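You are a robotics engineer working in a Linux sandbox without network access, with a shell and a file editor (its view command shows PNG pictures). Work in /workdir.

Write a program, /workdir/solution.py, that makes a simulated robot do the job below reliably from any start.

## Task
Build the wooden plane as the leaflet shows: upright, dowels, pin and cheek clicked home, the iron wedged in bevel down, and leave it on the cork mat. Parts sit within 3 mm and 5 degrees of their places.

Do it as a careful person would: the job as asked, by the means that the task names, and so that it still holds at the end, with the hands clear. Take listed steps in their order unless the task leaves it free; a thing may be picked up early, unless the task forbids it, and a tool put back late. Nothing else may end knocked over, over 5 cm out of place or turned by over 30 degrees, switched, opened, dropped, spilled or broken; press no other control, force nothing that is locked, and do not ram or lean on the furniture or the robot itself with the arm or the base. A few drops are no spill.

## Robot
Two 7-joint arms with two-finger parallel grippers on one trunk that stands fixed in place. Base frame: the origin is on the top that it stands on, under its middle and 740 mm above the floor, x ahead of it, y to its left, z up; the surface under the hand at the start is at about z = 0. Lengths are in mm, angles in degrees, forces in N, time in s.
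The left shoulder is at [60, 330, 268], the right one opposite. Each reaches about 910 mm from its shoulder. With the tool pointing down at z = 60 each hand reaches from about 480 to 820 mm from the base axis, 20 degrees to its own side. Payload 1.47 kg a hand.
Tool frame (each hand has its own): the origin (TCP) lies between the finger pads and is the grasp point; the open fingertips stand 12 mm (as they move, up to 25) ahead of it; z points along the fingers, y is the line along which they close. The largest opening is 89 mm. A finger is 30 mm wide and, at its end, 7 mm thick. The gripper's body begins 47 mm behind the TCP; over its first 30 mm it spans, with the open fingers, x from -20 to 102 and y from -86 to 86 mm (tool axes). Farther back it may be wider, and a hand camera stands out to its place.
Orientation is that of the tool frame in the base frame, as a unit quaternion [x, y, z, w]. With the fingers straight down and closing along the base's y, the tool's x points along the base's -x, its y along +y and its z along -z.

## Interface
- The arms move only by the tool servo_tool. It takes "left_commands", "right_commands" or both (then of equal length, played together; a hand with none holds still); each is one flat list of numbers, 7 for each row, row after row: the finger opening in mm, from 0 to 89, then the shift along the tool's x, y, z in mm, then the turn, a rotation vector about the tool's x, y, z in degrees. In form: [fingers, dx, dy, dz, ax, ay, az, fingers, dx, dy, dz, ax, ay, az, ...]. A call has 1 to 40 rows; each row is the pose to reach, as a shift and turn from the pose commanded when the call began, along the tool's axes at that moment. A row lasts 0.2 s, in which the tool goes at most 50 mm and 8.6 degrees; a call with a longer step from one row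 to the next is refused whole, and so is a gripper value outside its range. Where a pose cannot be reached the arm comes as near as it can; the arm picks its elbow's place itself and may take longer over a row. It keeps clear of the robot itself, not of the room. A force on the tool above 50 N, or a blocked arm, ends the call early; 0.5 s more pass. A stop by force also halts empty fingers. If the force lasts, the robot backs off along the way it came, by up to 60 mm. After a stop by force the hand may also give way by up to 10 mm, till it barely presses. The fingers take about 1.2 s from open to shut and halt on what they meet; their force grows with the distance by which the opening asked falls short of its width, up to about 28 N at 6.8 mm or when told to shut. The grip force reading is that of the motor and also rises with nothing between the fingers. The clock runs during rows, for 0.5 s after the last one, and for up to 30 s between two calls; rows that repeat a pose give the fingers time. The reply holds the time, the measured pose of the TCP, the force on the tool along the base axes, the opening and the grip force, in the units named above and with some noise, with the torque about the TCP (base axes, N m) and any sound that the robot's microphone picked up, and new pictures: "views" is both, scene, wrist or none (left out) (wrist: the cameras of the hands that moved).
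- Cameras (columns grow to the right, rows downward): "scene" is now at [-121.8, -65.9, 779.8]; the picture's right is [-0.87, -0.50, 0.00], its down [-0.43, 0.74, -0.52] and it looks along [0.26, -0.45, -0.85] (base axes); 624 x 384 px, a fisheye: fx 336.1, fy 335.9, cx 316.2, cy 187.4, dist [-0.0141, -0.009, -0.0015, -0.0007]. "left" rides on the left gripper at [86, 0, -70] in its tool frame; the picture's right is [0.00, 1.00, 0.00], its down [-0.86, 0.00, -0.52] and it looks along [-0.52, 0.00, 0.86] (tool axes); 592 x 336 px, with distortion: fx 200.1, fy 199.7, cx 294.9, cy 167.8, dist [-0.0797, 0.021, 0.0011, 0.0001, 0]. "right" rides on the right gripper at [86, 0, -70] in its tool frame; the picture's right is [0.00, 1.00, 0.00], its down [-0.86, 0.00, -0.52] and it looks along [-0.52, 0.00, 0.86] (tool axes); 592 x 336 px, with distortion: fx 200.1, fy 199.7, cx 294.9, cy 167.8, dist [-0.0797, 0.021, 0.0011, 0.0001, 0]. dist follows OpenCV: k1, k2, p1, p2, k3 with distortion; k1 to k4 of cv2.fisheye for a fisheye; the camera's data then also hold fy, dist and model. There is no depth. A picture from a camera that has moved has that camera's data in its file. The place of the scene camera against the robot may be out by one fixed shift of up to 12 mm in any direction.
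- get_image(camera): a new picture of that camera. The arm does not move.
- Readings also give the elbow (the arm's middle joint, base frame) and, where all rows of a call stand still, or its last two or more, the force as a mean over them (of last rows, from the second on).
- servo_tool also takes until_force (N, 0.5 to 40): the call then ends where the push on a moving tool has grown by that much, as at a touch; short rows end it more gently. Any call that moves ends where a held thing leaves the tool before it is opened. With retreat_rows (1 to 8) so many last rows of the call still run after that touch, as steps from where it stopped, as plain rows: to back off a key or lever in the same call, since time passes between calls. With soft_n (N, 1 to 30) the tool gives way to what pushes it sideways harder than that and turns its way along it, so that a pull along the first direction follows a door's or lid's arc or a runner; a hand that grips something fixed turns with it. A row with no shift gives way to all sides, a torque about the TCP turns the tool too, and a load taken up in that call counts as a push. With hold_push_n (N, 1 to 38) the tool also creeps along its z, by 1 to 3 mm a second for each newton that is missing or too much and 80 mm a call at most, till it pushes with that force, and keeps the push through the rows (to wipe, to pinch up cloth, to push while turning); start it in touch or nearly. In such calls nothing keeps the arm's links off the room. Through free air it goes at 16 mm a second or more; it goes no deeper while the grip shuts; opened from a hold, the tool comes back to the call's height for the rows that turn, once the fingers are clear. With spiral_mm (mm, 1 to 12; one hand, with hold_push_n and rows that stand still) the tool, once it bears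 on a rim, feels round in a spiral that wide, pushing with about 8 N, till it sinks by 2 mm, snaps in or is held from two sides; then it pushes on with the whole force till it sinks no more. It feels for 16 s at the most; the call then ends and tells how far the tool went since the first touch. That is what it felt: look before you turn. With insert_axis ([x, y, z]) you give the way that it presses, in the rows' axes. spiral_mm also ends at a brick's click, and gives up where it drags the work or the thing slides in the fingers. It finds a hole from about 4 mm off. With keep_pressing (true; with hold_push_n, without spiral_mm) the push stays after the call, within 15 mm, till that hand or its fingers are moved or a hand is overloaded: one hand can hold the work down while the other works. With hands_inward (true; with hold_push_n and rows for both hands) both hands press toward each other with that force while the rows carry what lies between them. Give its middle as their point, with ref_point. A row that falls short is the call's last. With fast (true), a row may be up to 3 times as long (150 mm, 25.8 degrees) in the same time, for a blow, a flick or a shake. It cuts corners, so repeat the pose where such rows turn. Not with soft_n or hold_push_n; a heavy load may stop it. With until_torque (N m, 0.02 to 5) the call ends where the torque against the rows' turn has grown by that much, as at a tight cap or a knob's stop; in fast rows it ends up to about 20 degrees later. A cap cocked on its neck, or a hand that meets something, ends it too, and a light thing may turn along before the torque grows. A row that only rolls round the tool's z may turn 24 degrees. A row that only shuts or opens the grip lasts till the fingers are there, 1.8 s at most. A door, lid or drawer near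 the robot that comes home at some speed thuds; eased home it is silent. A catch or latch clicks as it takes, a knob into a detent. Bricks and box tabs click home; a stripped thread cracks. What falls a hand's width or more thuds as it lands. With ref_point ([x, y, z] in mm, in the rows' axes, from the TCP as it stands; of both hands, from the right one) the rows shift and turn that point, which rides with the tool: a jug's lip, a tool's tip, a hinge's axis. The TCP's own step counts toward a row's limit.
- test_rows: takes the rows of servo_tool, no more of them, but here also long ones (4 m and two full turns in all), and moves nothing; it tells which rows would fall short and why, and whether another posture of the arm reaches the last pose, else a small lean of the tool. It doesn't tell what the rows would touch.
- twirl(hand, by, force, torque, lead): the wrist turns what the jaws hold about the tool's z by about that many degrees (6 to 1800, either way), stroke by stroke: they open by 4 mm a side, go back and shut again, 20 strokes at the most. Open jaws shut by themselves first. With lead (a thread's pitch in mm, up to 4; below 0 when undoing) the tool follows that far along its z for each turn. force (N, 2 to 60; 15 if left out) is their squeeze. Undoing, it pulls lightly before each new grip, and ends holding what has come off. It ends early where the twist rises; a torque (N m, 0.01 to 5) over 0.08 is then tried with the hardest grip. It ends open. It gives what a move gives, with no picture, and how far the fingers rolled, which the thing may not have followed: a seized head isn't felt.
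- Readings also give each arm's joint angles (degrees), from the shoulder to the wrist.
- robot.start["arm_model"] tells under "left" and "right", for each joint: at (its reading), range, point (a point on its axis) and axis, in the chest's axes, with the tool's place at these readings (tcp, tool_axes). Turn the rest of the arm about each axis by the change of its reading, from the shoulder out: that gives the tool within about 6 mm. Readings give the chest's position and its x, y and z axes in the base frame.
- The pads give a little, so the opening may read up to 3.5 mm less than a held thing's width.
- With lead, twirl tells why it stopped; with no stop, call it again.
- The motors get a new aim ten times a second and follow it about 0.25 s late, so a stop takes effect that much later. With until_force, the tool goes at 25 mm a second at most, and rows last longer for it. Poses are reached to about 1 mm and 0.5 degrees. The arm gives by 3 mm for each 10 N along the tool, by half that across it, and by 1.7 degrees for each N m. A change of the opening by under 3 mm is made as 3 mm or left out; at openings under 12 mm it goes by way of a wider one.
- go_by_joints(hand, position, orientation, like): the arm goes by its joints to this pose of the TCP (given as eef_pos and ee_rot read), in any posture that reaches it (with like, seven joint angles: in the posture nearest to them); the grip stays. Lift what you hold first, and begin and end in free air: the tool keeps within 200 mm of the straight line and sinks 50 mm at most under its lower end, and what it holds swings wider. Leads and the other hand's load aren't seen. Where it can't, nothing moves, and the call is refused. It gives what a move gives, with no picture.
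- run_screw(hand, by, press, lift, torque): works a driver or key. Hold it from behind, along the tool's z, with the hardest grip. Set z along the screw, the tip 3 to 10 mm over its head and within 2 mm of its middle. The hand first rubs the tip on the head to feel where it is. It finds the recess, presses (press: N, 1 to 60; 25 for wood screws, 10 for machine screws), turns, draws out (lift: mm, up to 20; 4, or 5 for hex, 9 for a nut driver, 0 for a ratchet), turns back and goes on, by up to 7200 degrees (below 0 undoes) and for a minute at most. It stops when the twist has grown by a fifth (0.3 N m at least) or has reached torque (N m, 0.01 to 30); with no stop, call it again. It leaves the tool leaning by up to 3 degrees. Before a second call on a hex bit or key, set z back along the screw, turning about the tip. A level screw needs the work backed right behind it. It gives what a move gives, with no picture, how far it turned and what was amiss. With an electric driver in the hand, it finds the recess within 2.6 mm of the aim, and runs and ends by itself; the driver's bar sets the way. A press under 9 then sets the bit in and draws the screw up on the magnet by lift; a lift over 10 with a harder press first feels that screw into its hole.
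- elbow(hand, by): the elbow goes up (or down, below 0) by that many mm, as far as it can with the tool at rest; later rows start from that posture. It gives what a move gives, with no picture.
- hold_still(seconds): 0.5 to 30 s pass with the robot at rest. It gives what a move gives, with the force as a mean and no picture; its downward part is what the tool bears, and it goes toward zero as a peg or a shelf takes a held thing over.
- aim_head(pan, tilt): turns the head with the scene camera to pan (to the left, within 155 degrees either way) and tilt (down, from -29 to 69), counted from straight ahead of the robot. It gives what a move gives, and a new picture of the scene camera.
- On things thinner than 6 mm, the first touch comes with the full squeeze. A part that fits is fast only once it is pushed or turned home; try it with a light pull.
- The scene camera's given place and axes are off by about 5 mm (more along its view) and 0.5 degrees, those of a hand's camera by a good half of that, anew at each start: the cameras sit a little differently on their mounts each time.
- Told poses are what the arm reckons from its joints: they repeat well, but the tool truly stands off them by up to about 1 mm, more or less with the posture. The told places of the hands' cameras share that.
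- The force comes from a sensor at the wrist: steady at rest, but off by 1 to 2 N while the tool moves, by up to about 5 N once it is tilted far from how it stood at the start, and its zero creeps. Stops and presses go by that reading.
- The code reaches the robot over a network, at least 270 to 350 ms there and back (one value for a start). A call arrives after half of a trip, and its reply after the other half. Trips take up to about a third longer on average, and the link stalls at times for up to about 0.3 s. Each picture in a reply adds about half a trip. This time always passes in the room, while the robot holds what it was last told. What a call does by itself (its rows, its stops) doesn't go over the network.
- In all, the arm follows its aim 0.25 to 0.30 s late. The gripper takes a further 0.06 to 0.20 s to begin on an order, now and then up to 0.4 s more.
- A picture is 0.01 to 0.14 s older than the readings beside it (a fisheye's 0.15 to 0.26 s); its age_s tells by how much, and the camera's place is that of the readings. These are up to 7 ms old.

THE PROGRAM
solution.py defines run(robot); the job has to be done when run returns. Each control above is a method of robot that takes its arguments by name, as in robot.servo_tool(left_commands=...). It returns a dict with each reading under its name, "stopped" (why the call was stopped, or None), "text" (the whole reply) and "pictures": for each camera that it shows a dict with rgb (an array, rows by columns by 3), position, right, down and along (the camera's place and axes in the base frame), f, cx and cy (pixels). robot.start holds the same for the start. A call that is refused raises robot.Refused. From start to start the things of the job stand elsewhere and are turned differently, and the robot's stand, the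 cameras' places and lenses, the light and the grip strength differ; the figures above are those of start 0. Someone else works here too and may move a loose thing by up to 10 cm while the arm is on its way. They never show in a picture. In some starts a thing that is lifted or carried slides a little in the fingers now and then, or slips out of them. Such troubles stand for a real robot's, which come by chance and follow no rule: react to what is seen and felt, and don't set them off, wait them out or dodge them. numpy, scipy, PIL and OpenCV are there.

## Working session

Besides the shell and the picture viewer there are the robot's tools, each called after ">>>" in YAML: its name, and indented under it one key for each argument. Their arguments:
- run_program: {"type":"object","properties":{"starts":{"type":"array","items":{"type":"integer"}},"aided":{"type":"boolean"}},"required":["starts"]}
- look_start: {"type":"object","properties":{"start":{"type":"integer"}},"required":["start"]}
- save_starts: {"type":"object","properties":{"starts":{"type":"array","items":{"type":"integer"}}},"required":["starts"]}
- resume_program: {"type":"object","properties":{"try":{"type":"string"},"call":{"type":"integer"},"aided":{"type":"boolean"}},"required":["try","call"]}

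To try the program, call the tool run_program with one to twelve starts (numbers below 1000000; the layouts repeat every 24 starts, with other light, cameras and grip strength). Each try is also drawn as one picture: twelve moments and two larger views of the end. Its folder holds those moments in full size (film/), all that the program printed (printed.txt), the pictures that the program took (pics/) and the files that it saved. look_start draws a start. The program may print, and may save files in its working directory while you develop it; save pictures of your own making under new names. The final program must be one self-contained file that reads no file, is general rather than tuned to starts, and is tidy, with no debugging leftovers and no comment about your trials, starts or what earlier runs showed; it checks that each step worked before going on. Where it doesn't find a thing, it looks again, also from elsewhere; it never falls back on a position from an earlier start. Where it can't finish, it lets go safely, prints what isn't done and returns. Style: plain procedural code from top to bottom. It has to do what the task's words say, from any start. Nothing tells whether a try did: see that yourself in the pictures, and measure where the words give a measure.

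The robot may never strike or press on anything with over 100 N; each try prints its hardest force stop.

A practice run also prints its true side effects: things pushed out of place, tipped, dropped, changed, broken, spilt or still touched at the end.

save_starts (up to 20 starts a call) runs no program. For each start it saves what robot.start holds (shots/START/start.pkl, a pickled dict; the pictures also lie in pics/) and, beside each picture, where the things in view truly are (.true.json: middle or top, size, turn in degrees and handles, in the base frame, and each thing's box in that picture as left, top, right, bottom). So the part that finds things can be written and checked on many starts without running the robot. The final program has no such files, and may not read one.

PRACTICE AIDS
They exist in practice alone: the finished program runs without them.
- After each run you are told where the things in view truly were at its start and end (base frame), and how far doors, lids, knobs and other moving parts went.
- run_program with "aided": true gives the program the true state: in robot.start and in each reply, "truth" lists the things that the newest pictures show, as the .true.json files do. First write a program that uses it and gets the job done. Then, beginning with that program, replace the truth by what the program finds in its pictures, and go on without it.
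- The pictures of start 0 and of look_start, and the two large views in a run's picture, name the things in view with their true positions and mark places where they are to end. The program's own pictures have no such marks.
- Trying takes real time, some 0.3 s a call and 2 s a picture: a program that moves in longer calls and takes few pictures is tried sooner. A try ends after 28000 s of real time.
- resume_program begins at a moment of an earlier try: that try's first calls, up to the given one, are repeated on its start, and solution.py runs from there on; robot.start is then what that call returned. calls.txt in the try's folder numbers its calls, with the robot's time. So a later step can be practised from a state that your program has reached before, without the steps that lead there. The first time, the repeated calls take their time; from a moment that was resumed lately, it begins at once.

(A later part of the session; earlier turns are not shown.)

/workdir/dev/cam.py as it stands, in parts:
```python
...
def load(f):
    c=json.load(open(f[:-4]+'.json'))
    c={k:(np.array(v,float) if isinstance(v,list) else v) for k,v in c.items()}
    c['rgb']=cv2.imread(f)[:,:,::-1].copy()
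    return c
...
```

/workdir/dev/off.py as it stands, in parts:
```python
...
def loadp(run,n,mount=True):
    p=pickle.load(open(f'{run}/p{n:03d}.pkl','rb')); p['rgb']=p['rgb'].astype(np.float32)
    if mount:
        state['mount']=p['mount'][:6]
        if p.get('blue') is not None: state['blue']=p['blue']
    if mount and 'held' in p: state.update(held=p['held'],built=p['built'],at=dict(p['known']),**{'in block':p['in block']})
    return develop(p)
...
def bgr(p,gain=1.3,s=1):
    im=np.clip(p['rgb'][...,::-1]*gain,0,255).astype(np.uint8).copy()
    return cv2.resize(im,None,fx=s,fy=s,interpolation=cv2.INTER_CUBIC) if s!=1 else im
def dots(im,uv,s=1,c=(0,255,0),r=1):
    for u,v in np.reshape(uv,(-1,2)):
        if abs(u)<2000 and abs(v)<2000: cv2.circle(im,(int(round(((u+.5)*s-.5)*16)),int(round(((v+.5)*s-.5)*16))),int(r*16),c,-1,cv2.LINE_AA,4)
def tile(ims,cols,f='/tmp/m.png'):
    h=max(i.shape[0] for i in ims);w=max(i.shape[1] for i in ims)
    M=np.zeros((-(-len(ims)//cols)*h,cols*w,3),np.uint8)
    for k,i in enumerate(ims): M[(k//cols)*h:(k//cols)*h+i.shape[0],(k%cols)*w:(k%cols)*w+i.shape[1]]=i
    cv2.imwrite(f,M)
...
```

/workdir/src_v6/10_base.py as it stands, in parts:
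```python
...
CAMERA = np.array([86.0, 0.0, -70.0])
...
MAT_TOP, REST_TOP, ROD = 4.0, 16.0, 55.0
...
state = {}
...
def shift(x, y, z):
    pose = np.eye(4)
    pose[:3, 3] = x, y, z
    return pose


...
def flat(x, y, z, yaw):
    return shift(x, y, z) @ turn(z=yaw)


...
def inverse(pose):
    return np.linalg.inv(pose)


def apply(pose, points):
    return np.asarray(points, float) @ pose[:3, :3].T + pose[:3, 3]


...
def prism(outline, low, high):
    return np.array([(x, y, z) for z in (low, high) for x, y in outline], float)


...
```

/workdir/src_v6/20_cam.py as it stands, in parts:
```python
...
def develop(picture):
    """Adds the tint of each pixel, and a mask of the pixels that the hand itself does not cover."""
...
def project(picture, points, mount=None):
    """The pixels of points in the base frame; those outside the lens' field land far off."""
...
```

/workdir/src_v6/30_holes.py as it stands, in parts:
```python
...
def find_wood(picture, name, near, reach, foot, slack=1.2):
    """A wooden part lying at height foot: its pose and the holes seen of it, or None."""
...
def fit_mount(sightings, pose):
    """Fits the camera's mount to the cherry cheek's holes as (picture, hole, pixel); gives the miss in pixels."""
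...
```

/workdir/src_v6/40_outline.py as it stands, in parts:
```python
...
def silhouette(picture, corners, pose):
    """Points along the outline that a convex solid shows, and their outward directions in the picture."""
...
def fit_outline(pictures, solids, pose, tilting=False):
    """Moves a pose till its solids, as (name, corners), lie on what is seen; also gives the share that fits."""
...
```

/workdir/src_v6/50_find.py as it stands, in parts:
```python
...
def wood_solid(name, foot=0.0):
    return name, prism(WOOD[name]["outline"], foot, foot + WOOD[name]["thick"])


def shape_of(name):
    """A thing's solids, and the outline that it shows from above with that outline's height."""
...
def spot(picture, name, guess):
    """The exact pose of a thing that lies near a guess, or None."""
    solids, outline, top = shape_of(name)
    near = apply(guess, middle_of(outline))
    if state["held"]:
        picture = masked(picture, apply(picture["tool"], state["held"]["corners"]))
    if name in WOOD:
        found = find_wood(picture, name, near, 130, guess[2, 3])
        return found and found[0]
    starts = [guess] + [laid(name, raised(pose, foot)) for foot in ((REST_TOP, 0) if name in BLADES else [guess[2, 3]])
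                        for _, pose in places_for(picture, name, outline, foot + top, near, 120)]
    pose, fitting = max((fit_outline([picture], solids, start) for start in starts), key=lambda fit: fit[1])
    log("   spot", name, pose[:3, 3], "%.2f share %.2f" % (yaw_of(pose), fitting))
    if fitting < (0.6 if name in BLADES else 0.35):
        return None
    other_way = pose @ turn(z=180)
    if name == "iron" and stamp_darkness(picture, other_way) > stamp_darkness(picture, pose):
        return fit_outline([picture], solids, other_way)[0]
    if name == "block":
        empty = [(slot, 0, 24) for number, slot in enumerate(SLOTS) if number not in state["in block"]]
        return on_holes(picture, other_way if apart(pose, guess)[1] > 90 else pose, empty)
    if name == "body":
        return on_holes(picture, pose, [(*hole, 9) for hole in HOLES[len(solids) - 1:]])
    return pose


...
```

View /workdir/runs/049_start130/film.png

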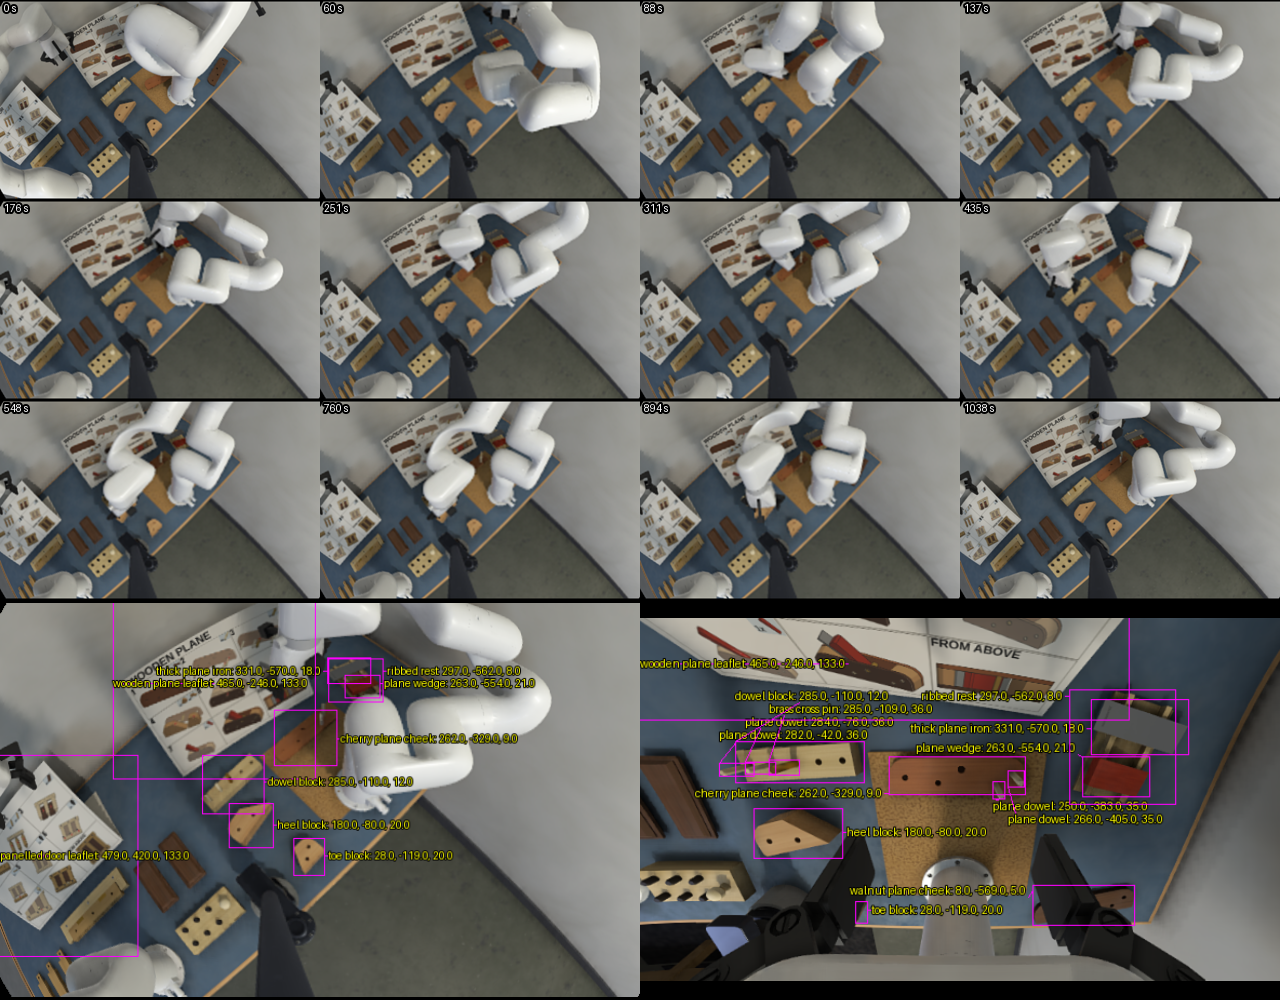

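```bash
cd /workdir; ls runs/049_start130/pics | grep png | tr '\n' ' '; python - <<'E'
import cv2,numpy as np
ims=[cv2.imread('runs/049_start130/pics/%03d_right.png'%n) for n in (95,103,107,159)]
a=[cv2.resize(i[60:300,170:430],None,fx=2.4,fy=2.4,interpolation=cv2.INTER_CUBIC) for i in ims]
cv2.imwrite('/tmp/m.png',np.vstack([np.hstack(a[:2]),np.hstack(a[2:])]))
E
```

```text
000_left.png 000_right.png 000_scene.png 005_right.png 007_right.png 010_right.png 012_right.png 015_right.png 017_right.png 020_right.png 023_right.png 025_right.png 028_right.png 030_right.png 037_right.png 055_right.png 060_right.png 070_right.png 075_right.png 089_right.png 099_right.png 103_right.png 117_right.png 127_right.png 131_right.png 190_right.png 192_right.png 195_right.png 197_right.png 199_right.png 202_right.png 204_right.png 206_right.png 208_right.png 211_right.png 224_right.png 226_right.png 228_right.png 231_right.png 233_right.png 235_right.png 237_right.png 240_right.png 242_right.png 244_right.png 246_right.png 248_right.png 251_right.png 253_right.png 255_right.png 257_right.png 260_right.png 262_right.png 264_right.png 271_right.png 274_right.png 276_right.png 278_right.png 281_right.png 284_right.png 286_right.png 288_right.png 290_right.png 292_right.png 305_right.png 307_right.png 309_right.png 312_right.png 314_right.png 316_right.png 318_right.png 320_right.png 323_right.png 325_right.png 327_right.png 329_right.png 331_right.png 333_right.png 336_right.png 338_right.png 340_right.png 342_right.png 344_right.png 351_right.png 354_right.png 356_right.png 358_right.png 361_right.png 363_right.png 365_right.png 368_right.png 370_right.png 372_right.png 374_right.png 376_right.png 378_right.png 380_right.png 382_right.png 385_right.png 387_right.png 389_right.png 391_right.png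 398_right.png 400_right.png 402_right.png 405_right.png 408_right.png 410_right.png 412_right.png 414_right.png 416_right.png 418_right.png 421_right.png 423_right.png 425_right.png 427_right.png 429_right.png 431_right.png 433_right.png 435_right.png 437_right.png 445_right.png 447_right.png 449_right.png 451_right.png 454_right.png [ WARN:0@0.045] global loadsave.cpp:275 findDecoder imread_('runs/049_start130/pics/095_right.png'): can't open/read file: check file path/integrity
[ WARN:0@0.059] global loadsave.cpp:275 findDecoder imread_('runs/049_start130/pics/107_right.png'): can't open/read file: check file path/integrity
[ WARN:0@0.060] global loadsave.cpp:275 findDecoder imread_('runs/049_start130/pics/159_right.png'): can't open/read file: check file path/integrity
Traceback (most recent call last):
  File "<stdin>", line 3, in <module>
TypeError: 'NoneType' object is not subscriptable
```

View /tmp/m.png

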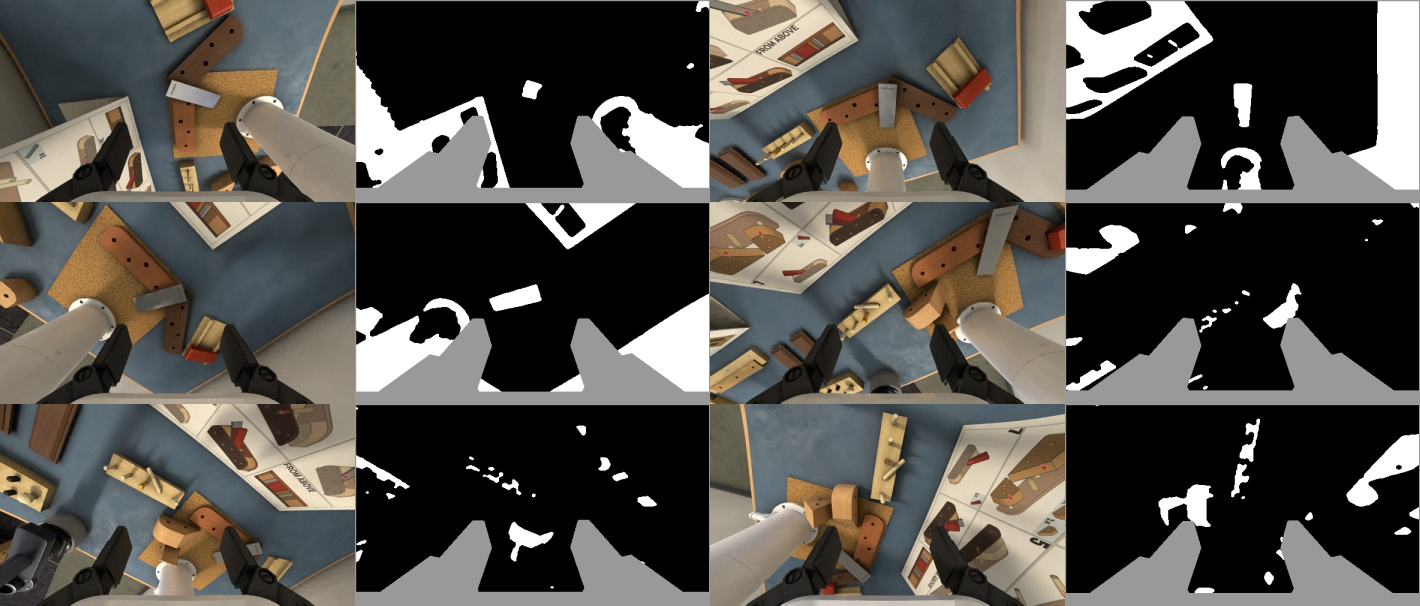

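```bash
cd /workdir; python - <<'E'
import cv2,numpy as np
ims=[cv2.imread('runs/049_start130/pics/%03d_right.png'%n) for n in (103,117,127,131)]
a=[cv2.resize(i[80:260,195:395],None,fx=3,fy=3,interpolation=cv2.INTER_CUBIC) for i in ims]
cv2.imwrite('/tmp/m.png',np.vstack([np.hstack(a[:2]),np.hstack(a[2:])]))
E
cat runs/049_start130/pics/131_right.json
```

```text
{"position": [260.1, -203.2, 118.6], "right": [1.0, 0.003, 0.0037], "down": [-0.0006, -0.6925, 0.7214], "along": [0.0046, -0.7214, -0.6925], "f": 200.1, "cx": 294.9, "cy": 167.8, "fy": 199.7, "dist": [-0.0797, 0.021, 0.0011, 0.0001, 0], "model": "radial", "age_s": 0.049}
```

View /tmp/m.png

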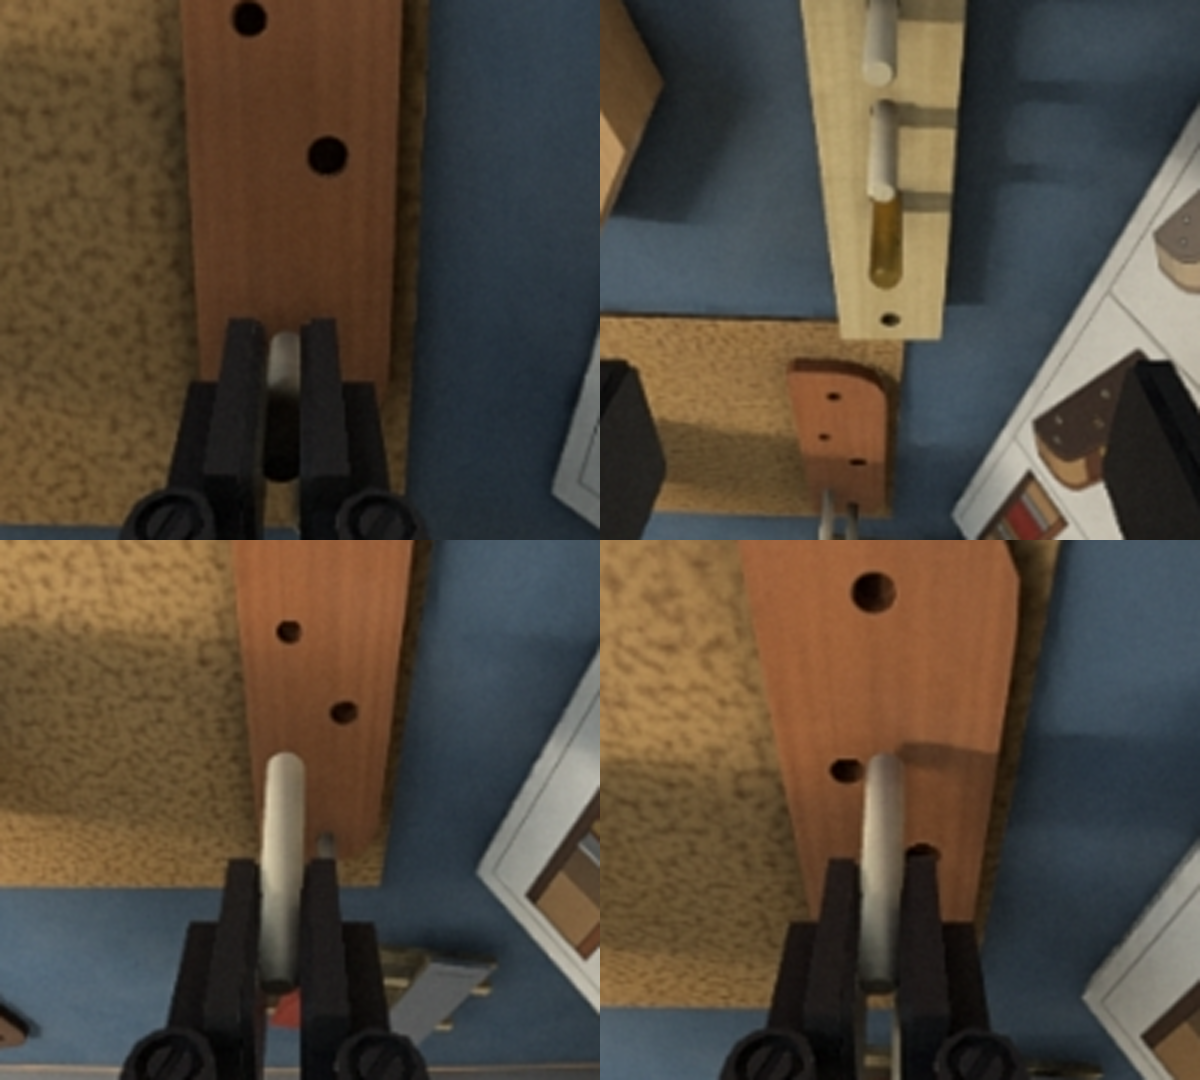

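```bash
cd /workdir; cat > solution.py <<'E'
def run(robot):
    s=robot.start
    print(s['right_eef_pos'],s['right_ee_rot'],s['right_wrist_force'],s['right_width'])
    r=robot.get_image(camera='right')
    for t in r['truth']:
        if t['name'] in('plane dowel','cherry plane cheek'): print({k:v for k,v in t.items() if k not in('box',)})
E
```

```text
(no output)
```

>>> resume_program:
  try: "049_start130"
  call: 111
  aided: true

```text
start 130: the program ran to its end; ended at 240 s after 1 calls; force stops 0; side effects: wp dowel1 is still touched; picture: runs/050_start130/film.png
truly, at the start (base frame, mm): cork mat top [165.0, -330.0, 4.0], turned -90.0 degrees; cherry plane cheek middle [182.0, -325.0, 9.0], turned -104.0 degrees; heel block middle [180.0, -80.0, 20.0], turned -77.0 degrees; toe block middle [28.0, -119.0, 20.0], turned -86.0 degrees; thick plane iron middle [331.0, -570.0, 18.0], turned -104.0 degrees; plane wedge middle [263.0, -554.0, 21.0], turned -104.0 degrees; plane dowel middle [283.0, -74.0, 36.0], turned -88.0 degrees; plane dowel middle [286.0, -142.0, 36.0], turned -88.0 degrees; plane dowel middle [287.0, -176.0, 36.0], turned -88.0 degrees; brass cross pin middle [285.0, -108.0, 36.0], turned -88.0 degrees; walnut plane cheek middle [8.0, -569.0, 5.0], turned -78.0 degrees; wooden plane leaflet middle [465.0, -246.0, 133.0], turned -98.0 degrees; dowel block middle [285.0, -108.0, 12.0], turned -88.0 degrees; raised panel middle [225.0, 108.0, 9.0], turned -90.0 degrees; raised panel middle [225.0, 200.0, 9.0], turned -90.0 degrees; ribbed rest middle [297.0, -562.0, 8.0], turned -104.0 degrees
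truly, at the end (base frame, mm): cork mat top [165.0, -330.0, 4.0], turned -90.0 degrees; cherry plane cheek middle [262.0, -330.0, 9.0], turned -90.0 degrees; heel block middle [180.0, -80.0, 20.0], turned -77.0 degrees; toe block middle [28.0, -119.0, 20.0], turned -86.0 degrees; thick plane iron middle [331.0, -570.0, 18.0], turned -104.0 degrees; plane wedge middle [263.0, -554.0, 21.0], turned -104.0 degrees; plane dowel middle [251.0, -296.0, 41.0], turned -68.0 degrees; plane dowel middle [250.0, -384.0, 35.0], turned -90.0 degrees; walnut plane cheek middle [8.0, -569.0, 5.0], turned -78.0 degrees; dowel block middle [285.0, -108.0, 12.0], turned -88.0 degrees; wooden plane leaflet middle [465.0, -246.0, 133.0], turned -98.0 degrees; ribbed rest middle [297.0, -562.0, 8.0], turned -104.0 degrees; raised panel middle [225.0, 108.0, 9.0], turned -90.0 degrees; panelled door leaflet middle [479.0, 420.0, 133.0], turned -90.0 degrees; raised panel middle [225.0, 200.0, 9.0], turned -90.0 degrees; turned door knob middle [65.0, 86.0, 32.0], turned -90.0 degrees
[251.3, -304.1, 67.7] [0.7, 0.702, -0.092, 0.094] [-0.3, 0.4, 0.9] 8.0
{'name': 'cherry plane cheek', 'centre': [262.0, -330.0, 9.0], 'size': [190.0, 52.0, 9.0], 'yaw': -90.0, 'tilt': 0, 'foot_top_z': [4.0, 13.0]}
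{'name': 'plane dowel', 'centre': [251.0, -296.0, 41.0], 'size': [8.0, 8.0, 55.0], 'yaw': -68.0, 'tilt': 1, 'foot_top_z': [13.0, 68.0]}
{'name': 'plane dowel', 'centre': [250.0, -384.0, 35.0], 'size': [8.0, 8.0, 55.0], 'yaw': -90.0, 'tilt': 0, 'foot_top_z': [7.0, 62.0]}
```

```bash
cd /workdir; cat >> dev/off.py <<'E'
def loadf(run,n,width=89):
    import json
    j=json.load(open(f'{run}/pics/{n:03d}_right.json')); rgb=cv2.imread(f'{run}/pics/{n:03d}_right.png')[...,::-1].astype(np.float32)
    told=shift(*j['position']); told[:3,:3]=np.array([j['right'],j['down'],j['along']]).T
    c=shift(*CAMERA); c[:3,:3]=np.array([[0,1,0],[-0.857,0,-0.515],[-0.515,0,0.857]]).T
    return develop({'rgb':np.ascontiguousarray(rgb),'told':told,'tool':told@inverse(c),'lens':np.array([j['f'],j['fy'],j['cx'],j['cy']]),'dist':np.array(j['dist'],float),'width':width})
def calibf(run,ns):
    S=[]
    for n in ns:
        p=loadf(run,n); f=find_wood(p,'cherry',np.array([165,-330.]),220,MAT_TOP,2.5)
        if f: ch=f[0]; S+=[(p,h,project(p,q)) for h,q in f[1]]
    print(fit_mount(S,ch),state['mount'])
E
cat > /tmp/a.py <<'E'
exec(open('/workdir/dev/off.py').read())
R='runs/049_start130'
loadf(R,5); calibf(R,(7,10,12,15,17))
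state['at']['mat']=flat(165,-330,4,0); state['built']=[wood_solid('cherry')]
ims=[]
for n,inb in ((60,range(5)),(89,(1,2,3,4)),(117,(2,3,4))):
    state['in block']=set(inb); p=loadf(R,n)
    pose=spot(p,'block',flat(285,-108,0,-88)); print(n,p['tool'][:3,3],None if pose is None else pose[:3,3])
    im=bgr(p,s=1.3); c=shape_of('block')[0][0][1]
    if pose is not None: dots(im,project(p,apply(pose,silhouette(p,c,pose)[0])),s=1.3,r=0.8)
    ims.append(im)
tile(ims,2)
E
python /tmp/a.py
```

```text
0.14636943706864025 [ 3.77  0.67  0.48 -0.33  0.01  0.2 ]
   spot block [ 285.37 -107.66    0.  ] -87.96 share 0.98
   hole misses None
60 [ 289.32 -175.28  138.84] [ 285.37 -107.66    0.  ]
   spot block [ 285.57 -107.39    0.  ] -88.02 share 0.96
   hole misses [-0.1  -0.12]
89 [ 287.01 -142.05  138.56] [ 285.47 -107.52    0.  ]
   spot block [ 285.1 -115.4    0. ] -87.98 share 0.79
   hole misses None
117 [284.58 -74.35 138.67] [ 285.1 -115.4    0. ]
```

View /tmp/m.png

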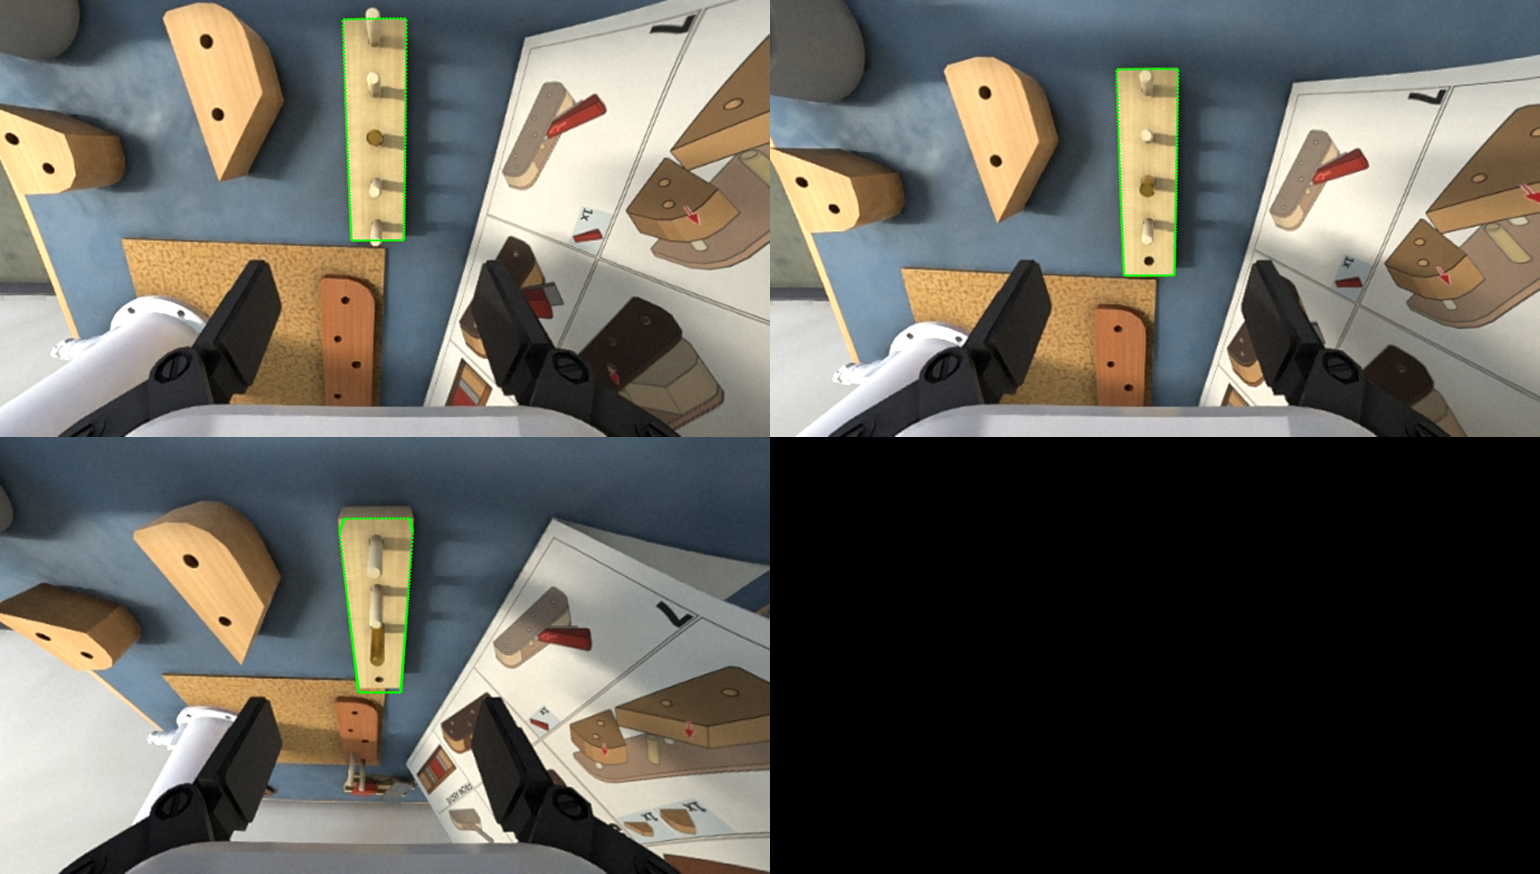

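```bash
cd /workdir; grep -h "CHECK iron" runs/04[367]_*/log.txt | awk '{print $NF}' | sort | tr '\n' ' '; echo; grep -h "CHECK wedge" runs/04[367]_*/log.txt | awk '{print $NF}' | sort | tr '\n' ' '; echo; grep -h "spot block" runs/04[367]_*/log.txt | awk '{print $NF}' | sort | uniq -c | tr '\n' ' '; echo;  grep -h "spot body" runs/04[367]_*/log.txt | awk '{print $NF}' | sort | uniq -c | tr '\n' ' '; echo; grep -h "end miss" runs/04[367]_*/log.txt | python -c "
import sys,re,numpy as np
v=np.array([[float(x) for x in re.findall(r'-?\d+\.?\d*',l)] for l in sys.stdin]); n=np.linalg.norm(v,axis=1); print(len(n),np.percentile(n,[50,90,97]),np.sort(n)[-12:])"; grep -h "found block" runs/04[367]_*/log.txt | grep -o "ERR.*" | tr -d '[]' | awk '{d=sqrt($2*$2+$3*$3); if(d>1.8) print}' | head -20
```

```text
0.74 0.74 0.74 0.74 0.75 0.75 0.75 0.76 0.76 0.76 0.78 0.78 0.78 0.78 0.78 0.78 0.78 0.79 0.79 0.79 0.79 
0.65 0.72 0.72 0.74 0.74 0.76 0.76 0.77 0.77 0.77 0.77 0.78 0.78 0.78 0.78 0.78 0.78 0.78 0.78 0.78 
      2 0.79       2 0.80       3 0.81       3 0.82       1 0.83       1 0.85       3 0.86       1 0.88       6 0.89       4 0.90       3 0.91       3 0.92       7 0.93       8 0.94       9 0.95      22 0.96      23 0.97      33 0.98      34 0.99       4 1.00 
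      1 0.56       1 0.59       4 0.60       1 0.61       1 0.62       3 0.64       1 0.66       3 0.67       2 0.68       6 0.69       7 0.70      11 0.71       5 0.72      10 0.73      12 0.74      10 0.75      12 0.76      11 0.77      14 0.78      11 0.79      11 0.80      17 0.81      22 0.82      12 0.83      13 0.84      15 0.85      24 0.86      13 0.87      10 0.88      12 0.89      17 0.90       9 0.91       9 0.92       7 0.93       5 0.94       1 0.96       1 0.97       1 0.98 
110 [0.4       1.        1.3463072] [1.         1.         1.         1.00005    1.00005    1.2
 1.2        1.20104121 1.40003571 1.40089257 1.6        4.        ]
ERR 0.77 3.77 -0.1
ERR -1.6  -0.92 -0.7
ERR  1.78 -0.52 -0.4
ERR -1.01  1.53 0.5
ERR -1.6   0.86 0.2
ERR 0.14 3.8  -0.7
ERR 2.63 0.53 -0.2
```

```bash
cd /workdir; python - <<'E'
def sub(f,a,b,n=1):
    s=open(f).read(); assert s.count(a)>=1,(f,a); open(f,'w').write(s.replace(a,b) if n==0 else s.replace(a,b,n))
sub('src/50_find.py','''    pose, fitting = max((fit_outline([picture], solids, start) for start in starts), key=lambda fit: fit[1])
''','''    shapes = [solids] + ([[(name, prism(outline, top - 0.5, top))]] if name == "block" else [])
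    pose, fitting = max((fit_outline([picture], shape, start) for shape in shapes for start in starts), key=lambda fit: fit[1])
''')
E
python /tmp/a.py
cat > /tmp/b.py <<'E'
exec(open('/workdir/dev/off.py').read())
import re
def log(*a): pass
def one(c):
    d,n=c; p=loadp(d,n)
    T=[t for t in p['truth'] or [] if t['name']=='dowel block']
    if not T: return None
    t=T[0]; g=state['at'].get('block',flat(*t['centre'][:2],0,t['yaw']))
    pose=spot(p,'block',g)
    return None if pose is None else (d,n,(pose[:2,3]-t['centre'][:2]).round(1))
C=[]
for d in sorted(glob.glob('runs/04[367]_*')):
    C+=[(d,int(n)) for n in re.findall(r'look (\d+) search<locate\n   spot block',open(d+'/log.txt').read())]
import multiprocessing as mp
with mp.Pool(2) as P: R=[r for r in P.map(one,C) if r]
e=np.array([np.linalg.norm(r[2]) for r in R]); print(len(C),len(R),np.percentile(e,[50,90,99]))
for r in R:
    if np.linalg.norm(r[2])>1.5: print(r)
E
OMP_NUM_THREADS=1 python /tmp/b.py
```

```text
0.14636943706864025 [ 3.77  0.67  0.48 -0.33  0.01  0.2 ]
   spot block [ 285.37 -107.66    0.  ] -87.96 share 0.98
   hole misses None
60 [ 289.32 -175.28  138.84] [ 285.37 -107.66    0.  ]
   spot block [ 285.57 -107.39    0.  ] -88.02 share 0.96
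   hole misses [-0.1  -0.12]
89 [ 287.01 -142.05  138.56] [ 285.47 -107.52    0.  ]
   spot block [ 284.83 -107.9     0.  ] -87.99 share 0.99
   hole misses [-0.26 -0.05]
117 [284.58 -74.35 138.67] [ 284.57 -107.95    0.  ]
172 172 [0.92 1.6  1.85]
('runs/043_start26', 75, array([ 1.1, -1.1]))
('runs/043_start27', 19, array([-0.8, -1.5]))
('runs/043_start27', 22, array([-0.2, -1.6]))
('runs/043_start28', 13, array([-1.5,  0.2]))
('runs/043_start29', 16, array([-1.6, -0.1]))
('runs/043_start29', 22, array([-1.5,  0.3]))
('runs/043_start30', 16, array([-1.5,  0.1]))
('runs/043_start30', 19, array([-1.3, -1.1]))
('runs/043_start32', 13, array([ 1.5, -0.1]))
('runs/043_start33', 13, array([-0. , -1.7]))
('runs/043_start33', 22, array([-0.6, -1.5]))
('runs/043_start34', 19, array([ 0.1, -1.7]))
('runs/043_start34', 22, array([-0.9, -1.5]))
('runs/043_start35', 22, array([-0.8,  1.3]))
('runs/046_start36', 14, array([ 1.6, -0.1]))
('runs/046_start41', 26, array([1.2, 1. ]))
('runs/046_start44', 23, array([-1.6, -0.9]))
('runs/046_start45', 17, array([ 1.8, -0.5]))
('runs/046_start45', 20, array([1.5, 0.3]))
('runs/046_start46', 14, array([1.4, 0.8]))
('runs/047_start11', 14, array([-1. ,  1.5]))
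('runs/047_start11', 17, array([-1.4,  1. ]))
('runs/047_start11', 20, array([-1.5,  0.9]))
('runs/047_start11', 23, array([-0.5,  1.6]))
('runs/047_start11', 26, array([-1.5,  0.9]))
('runs/047_start9', 14, array([2.6, 0.5]))
```

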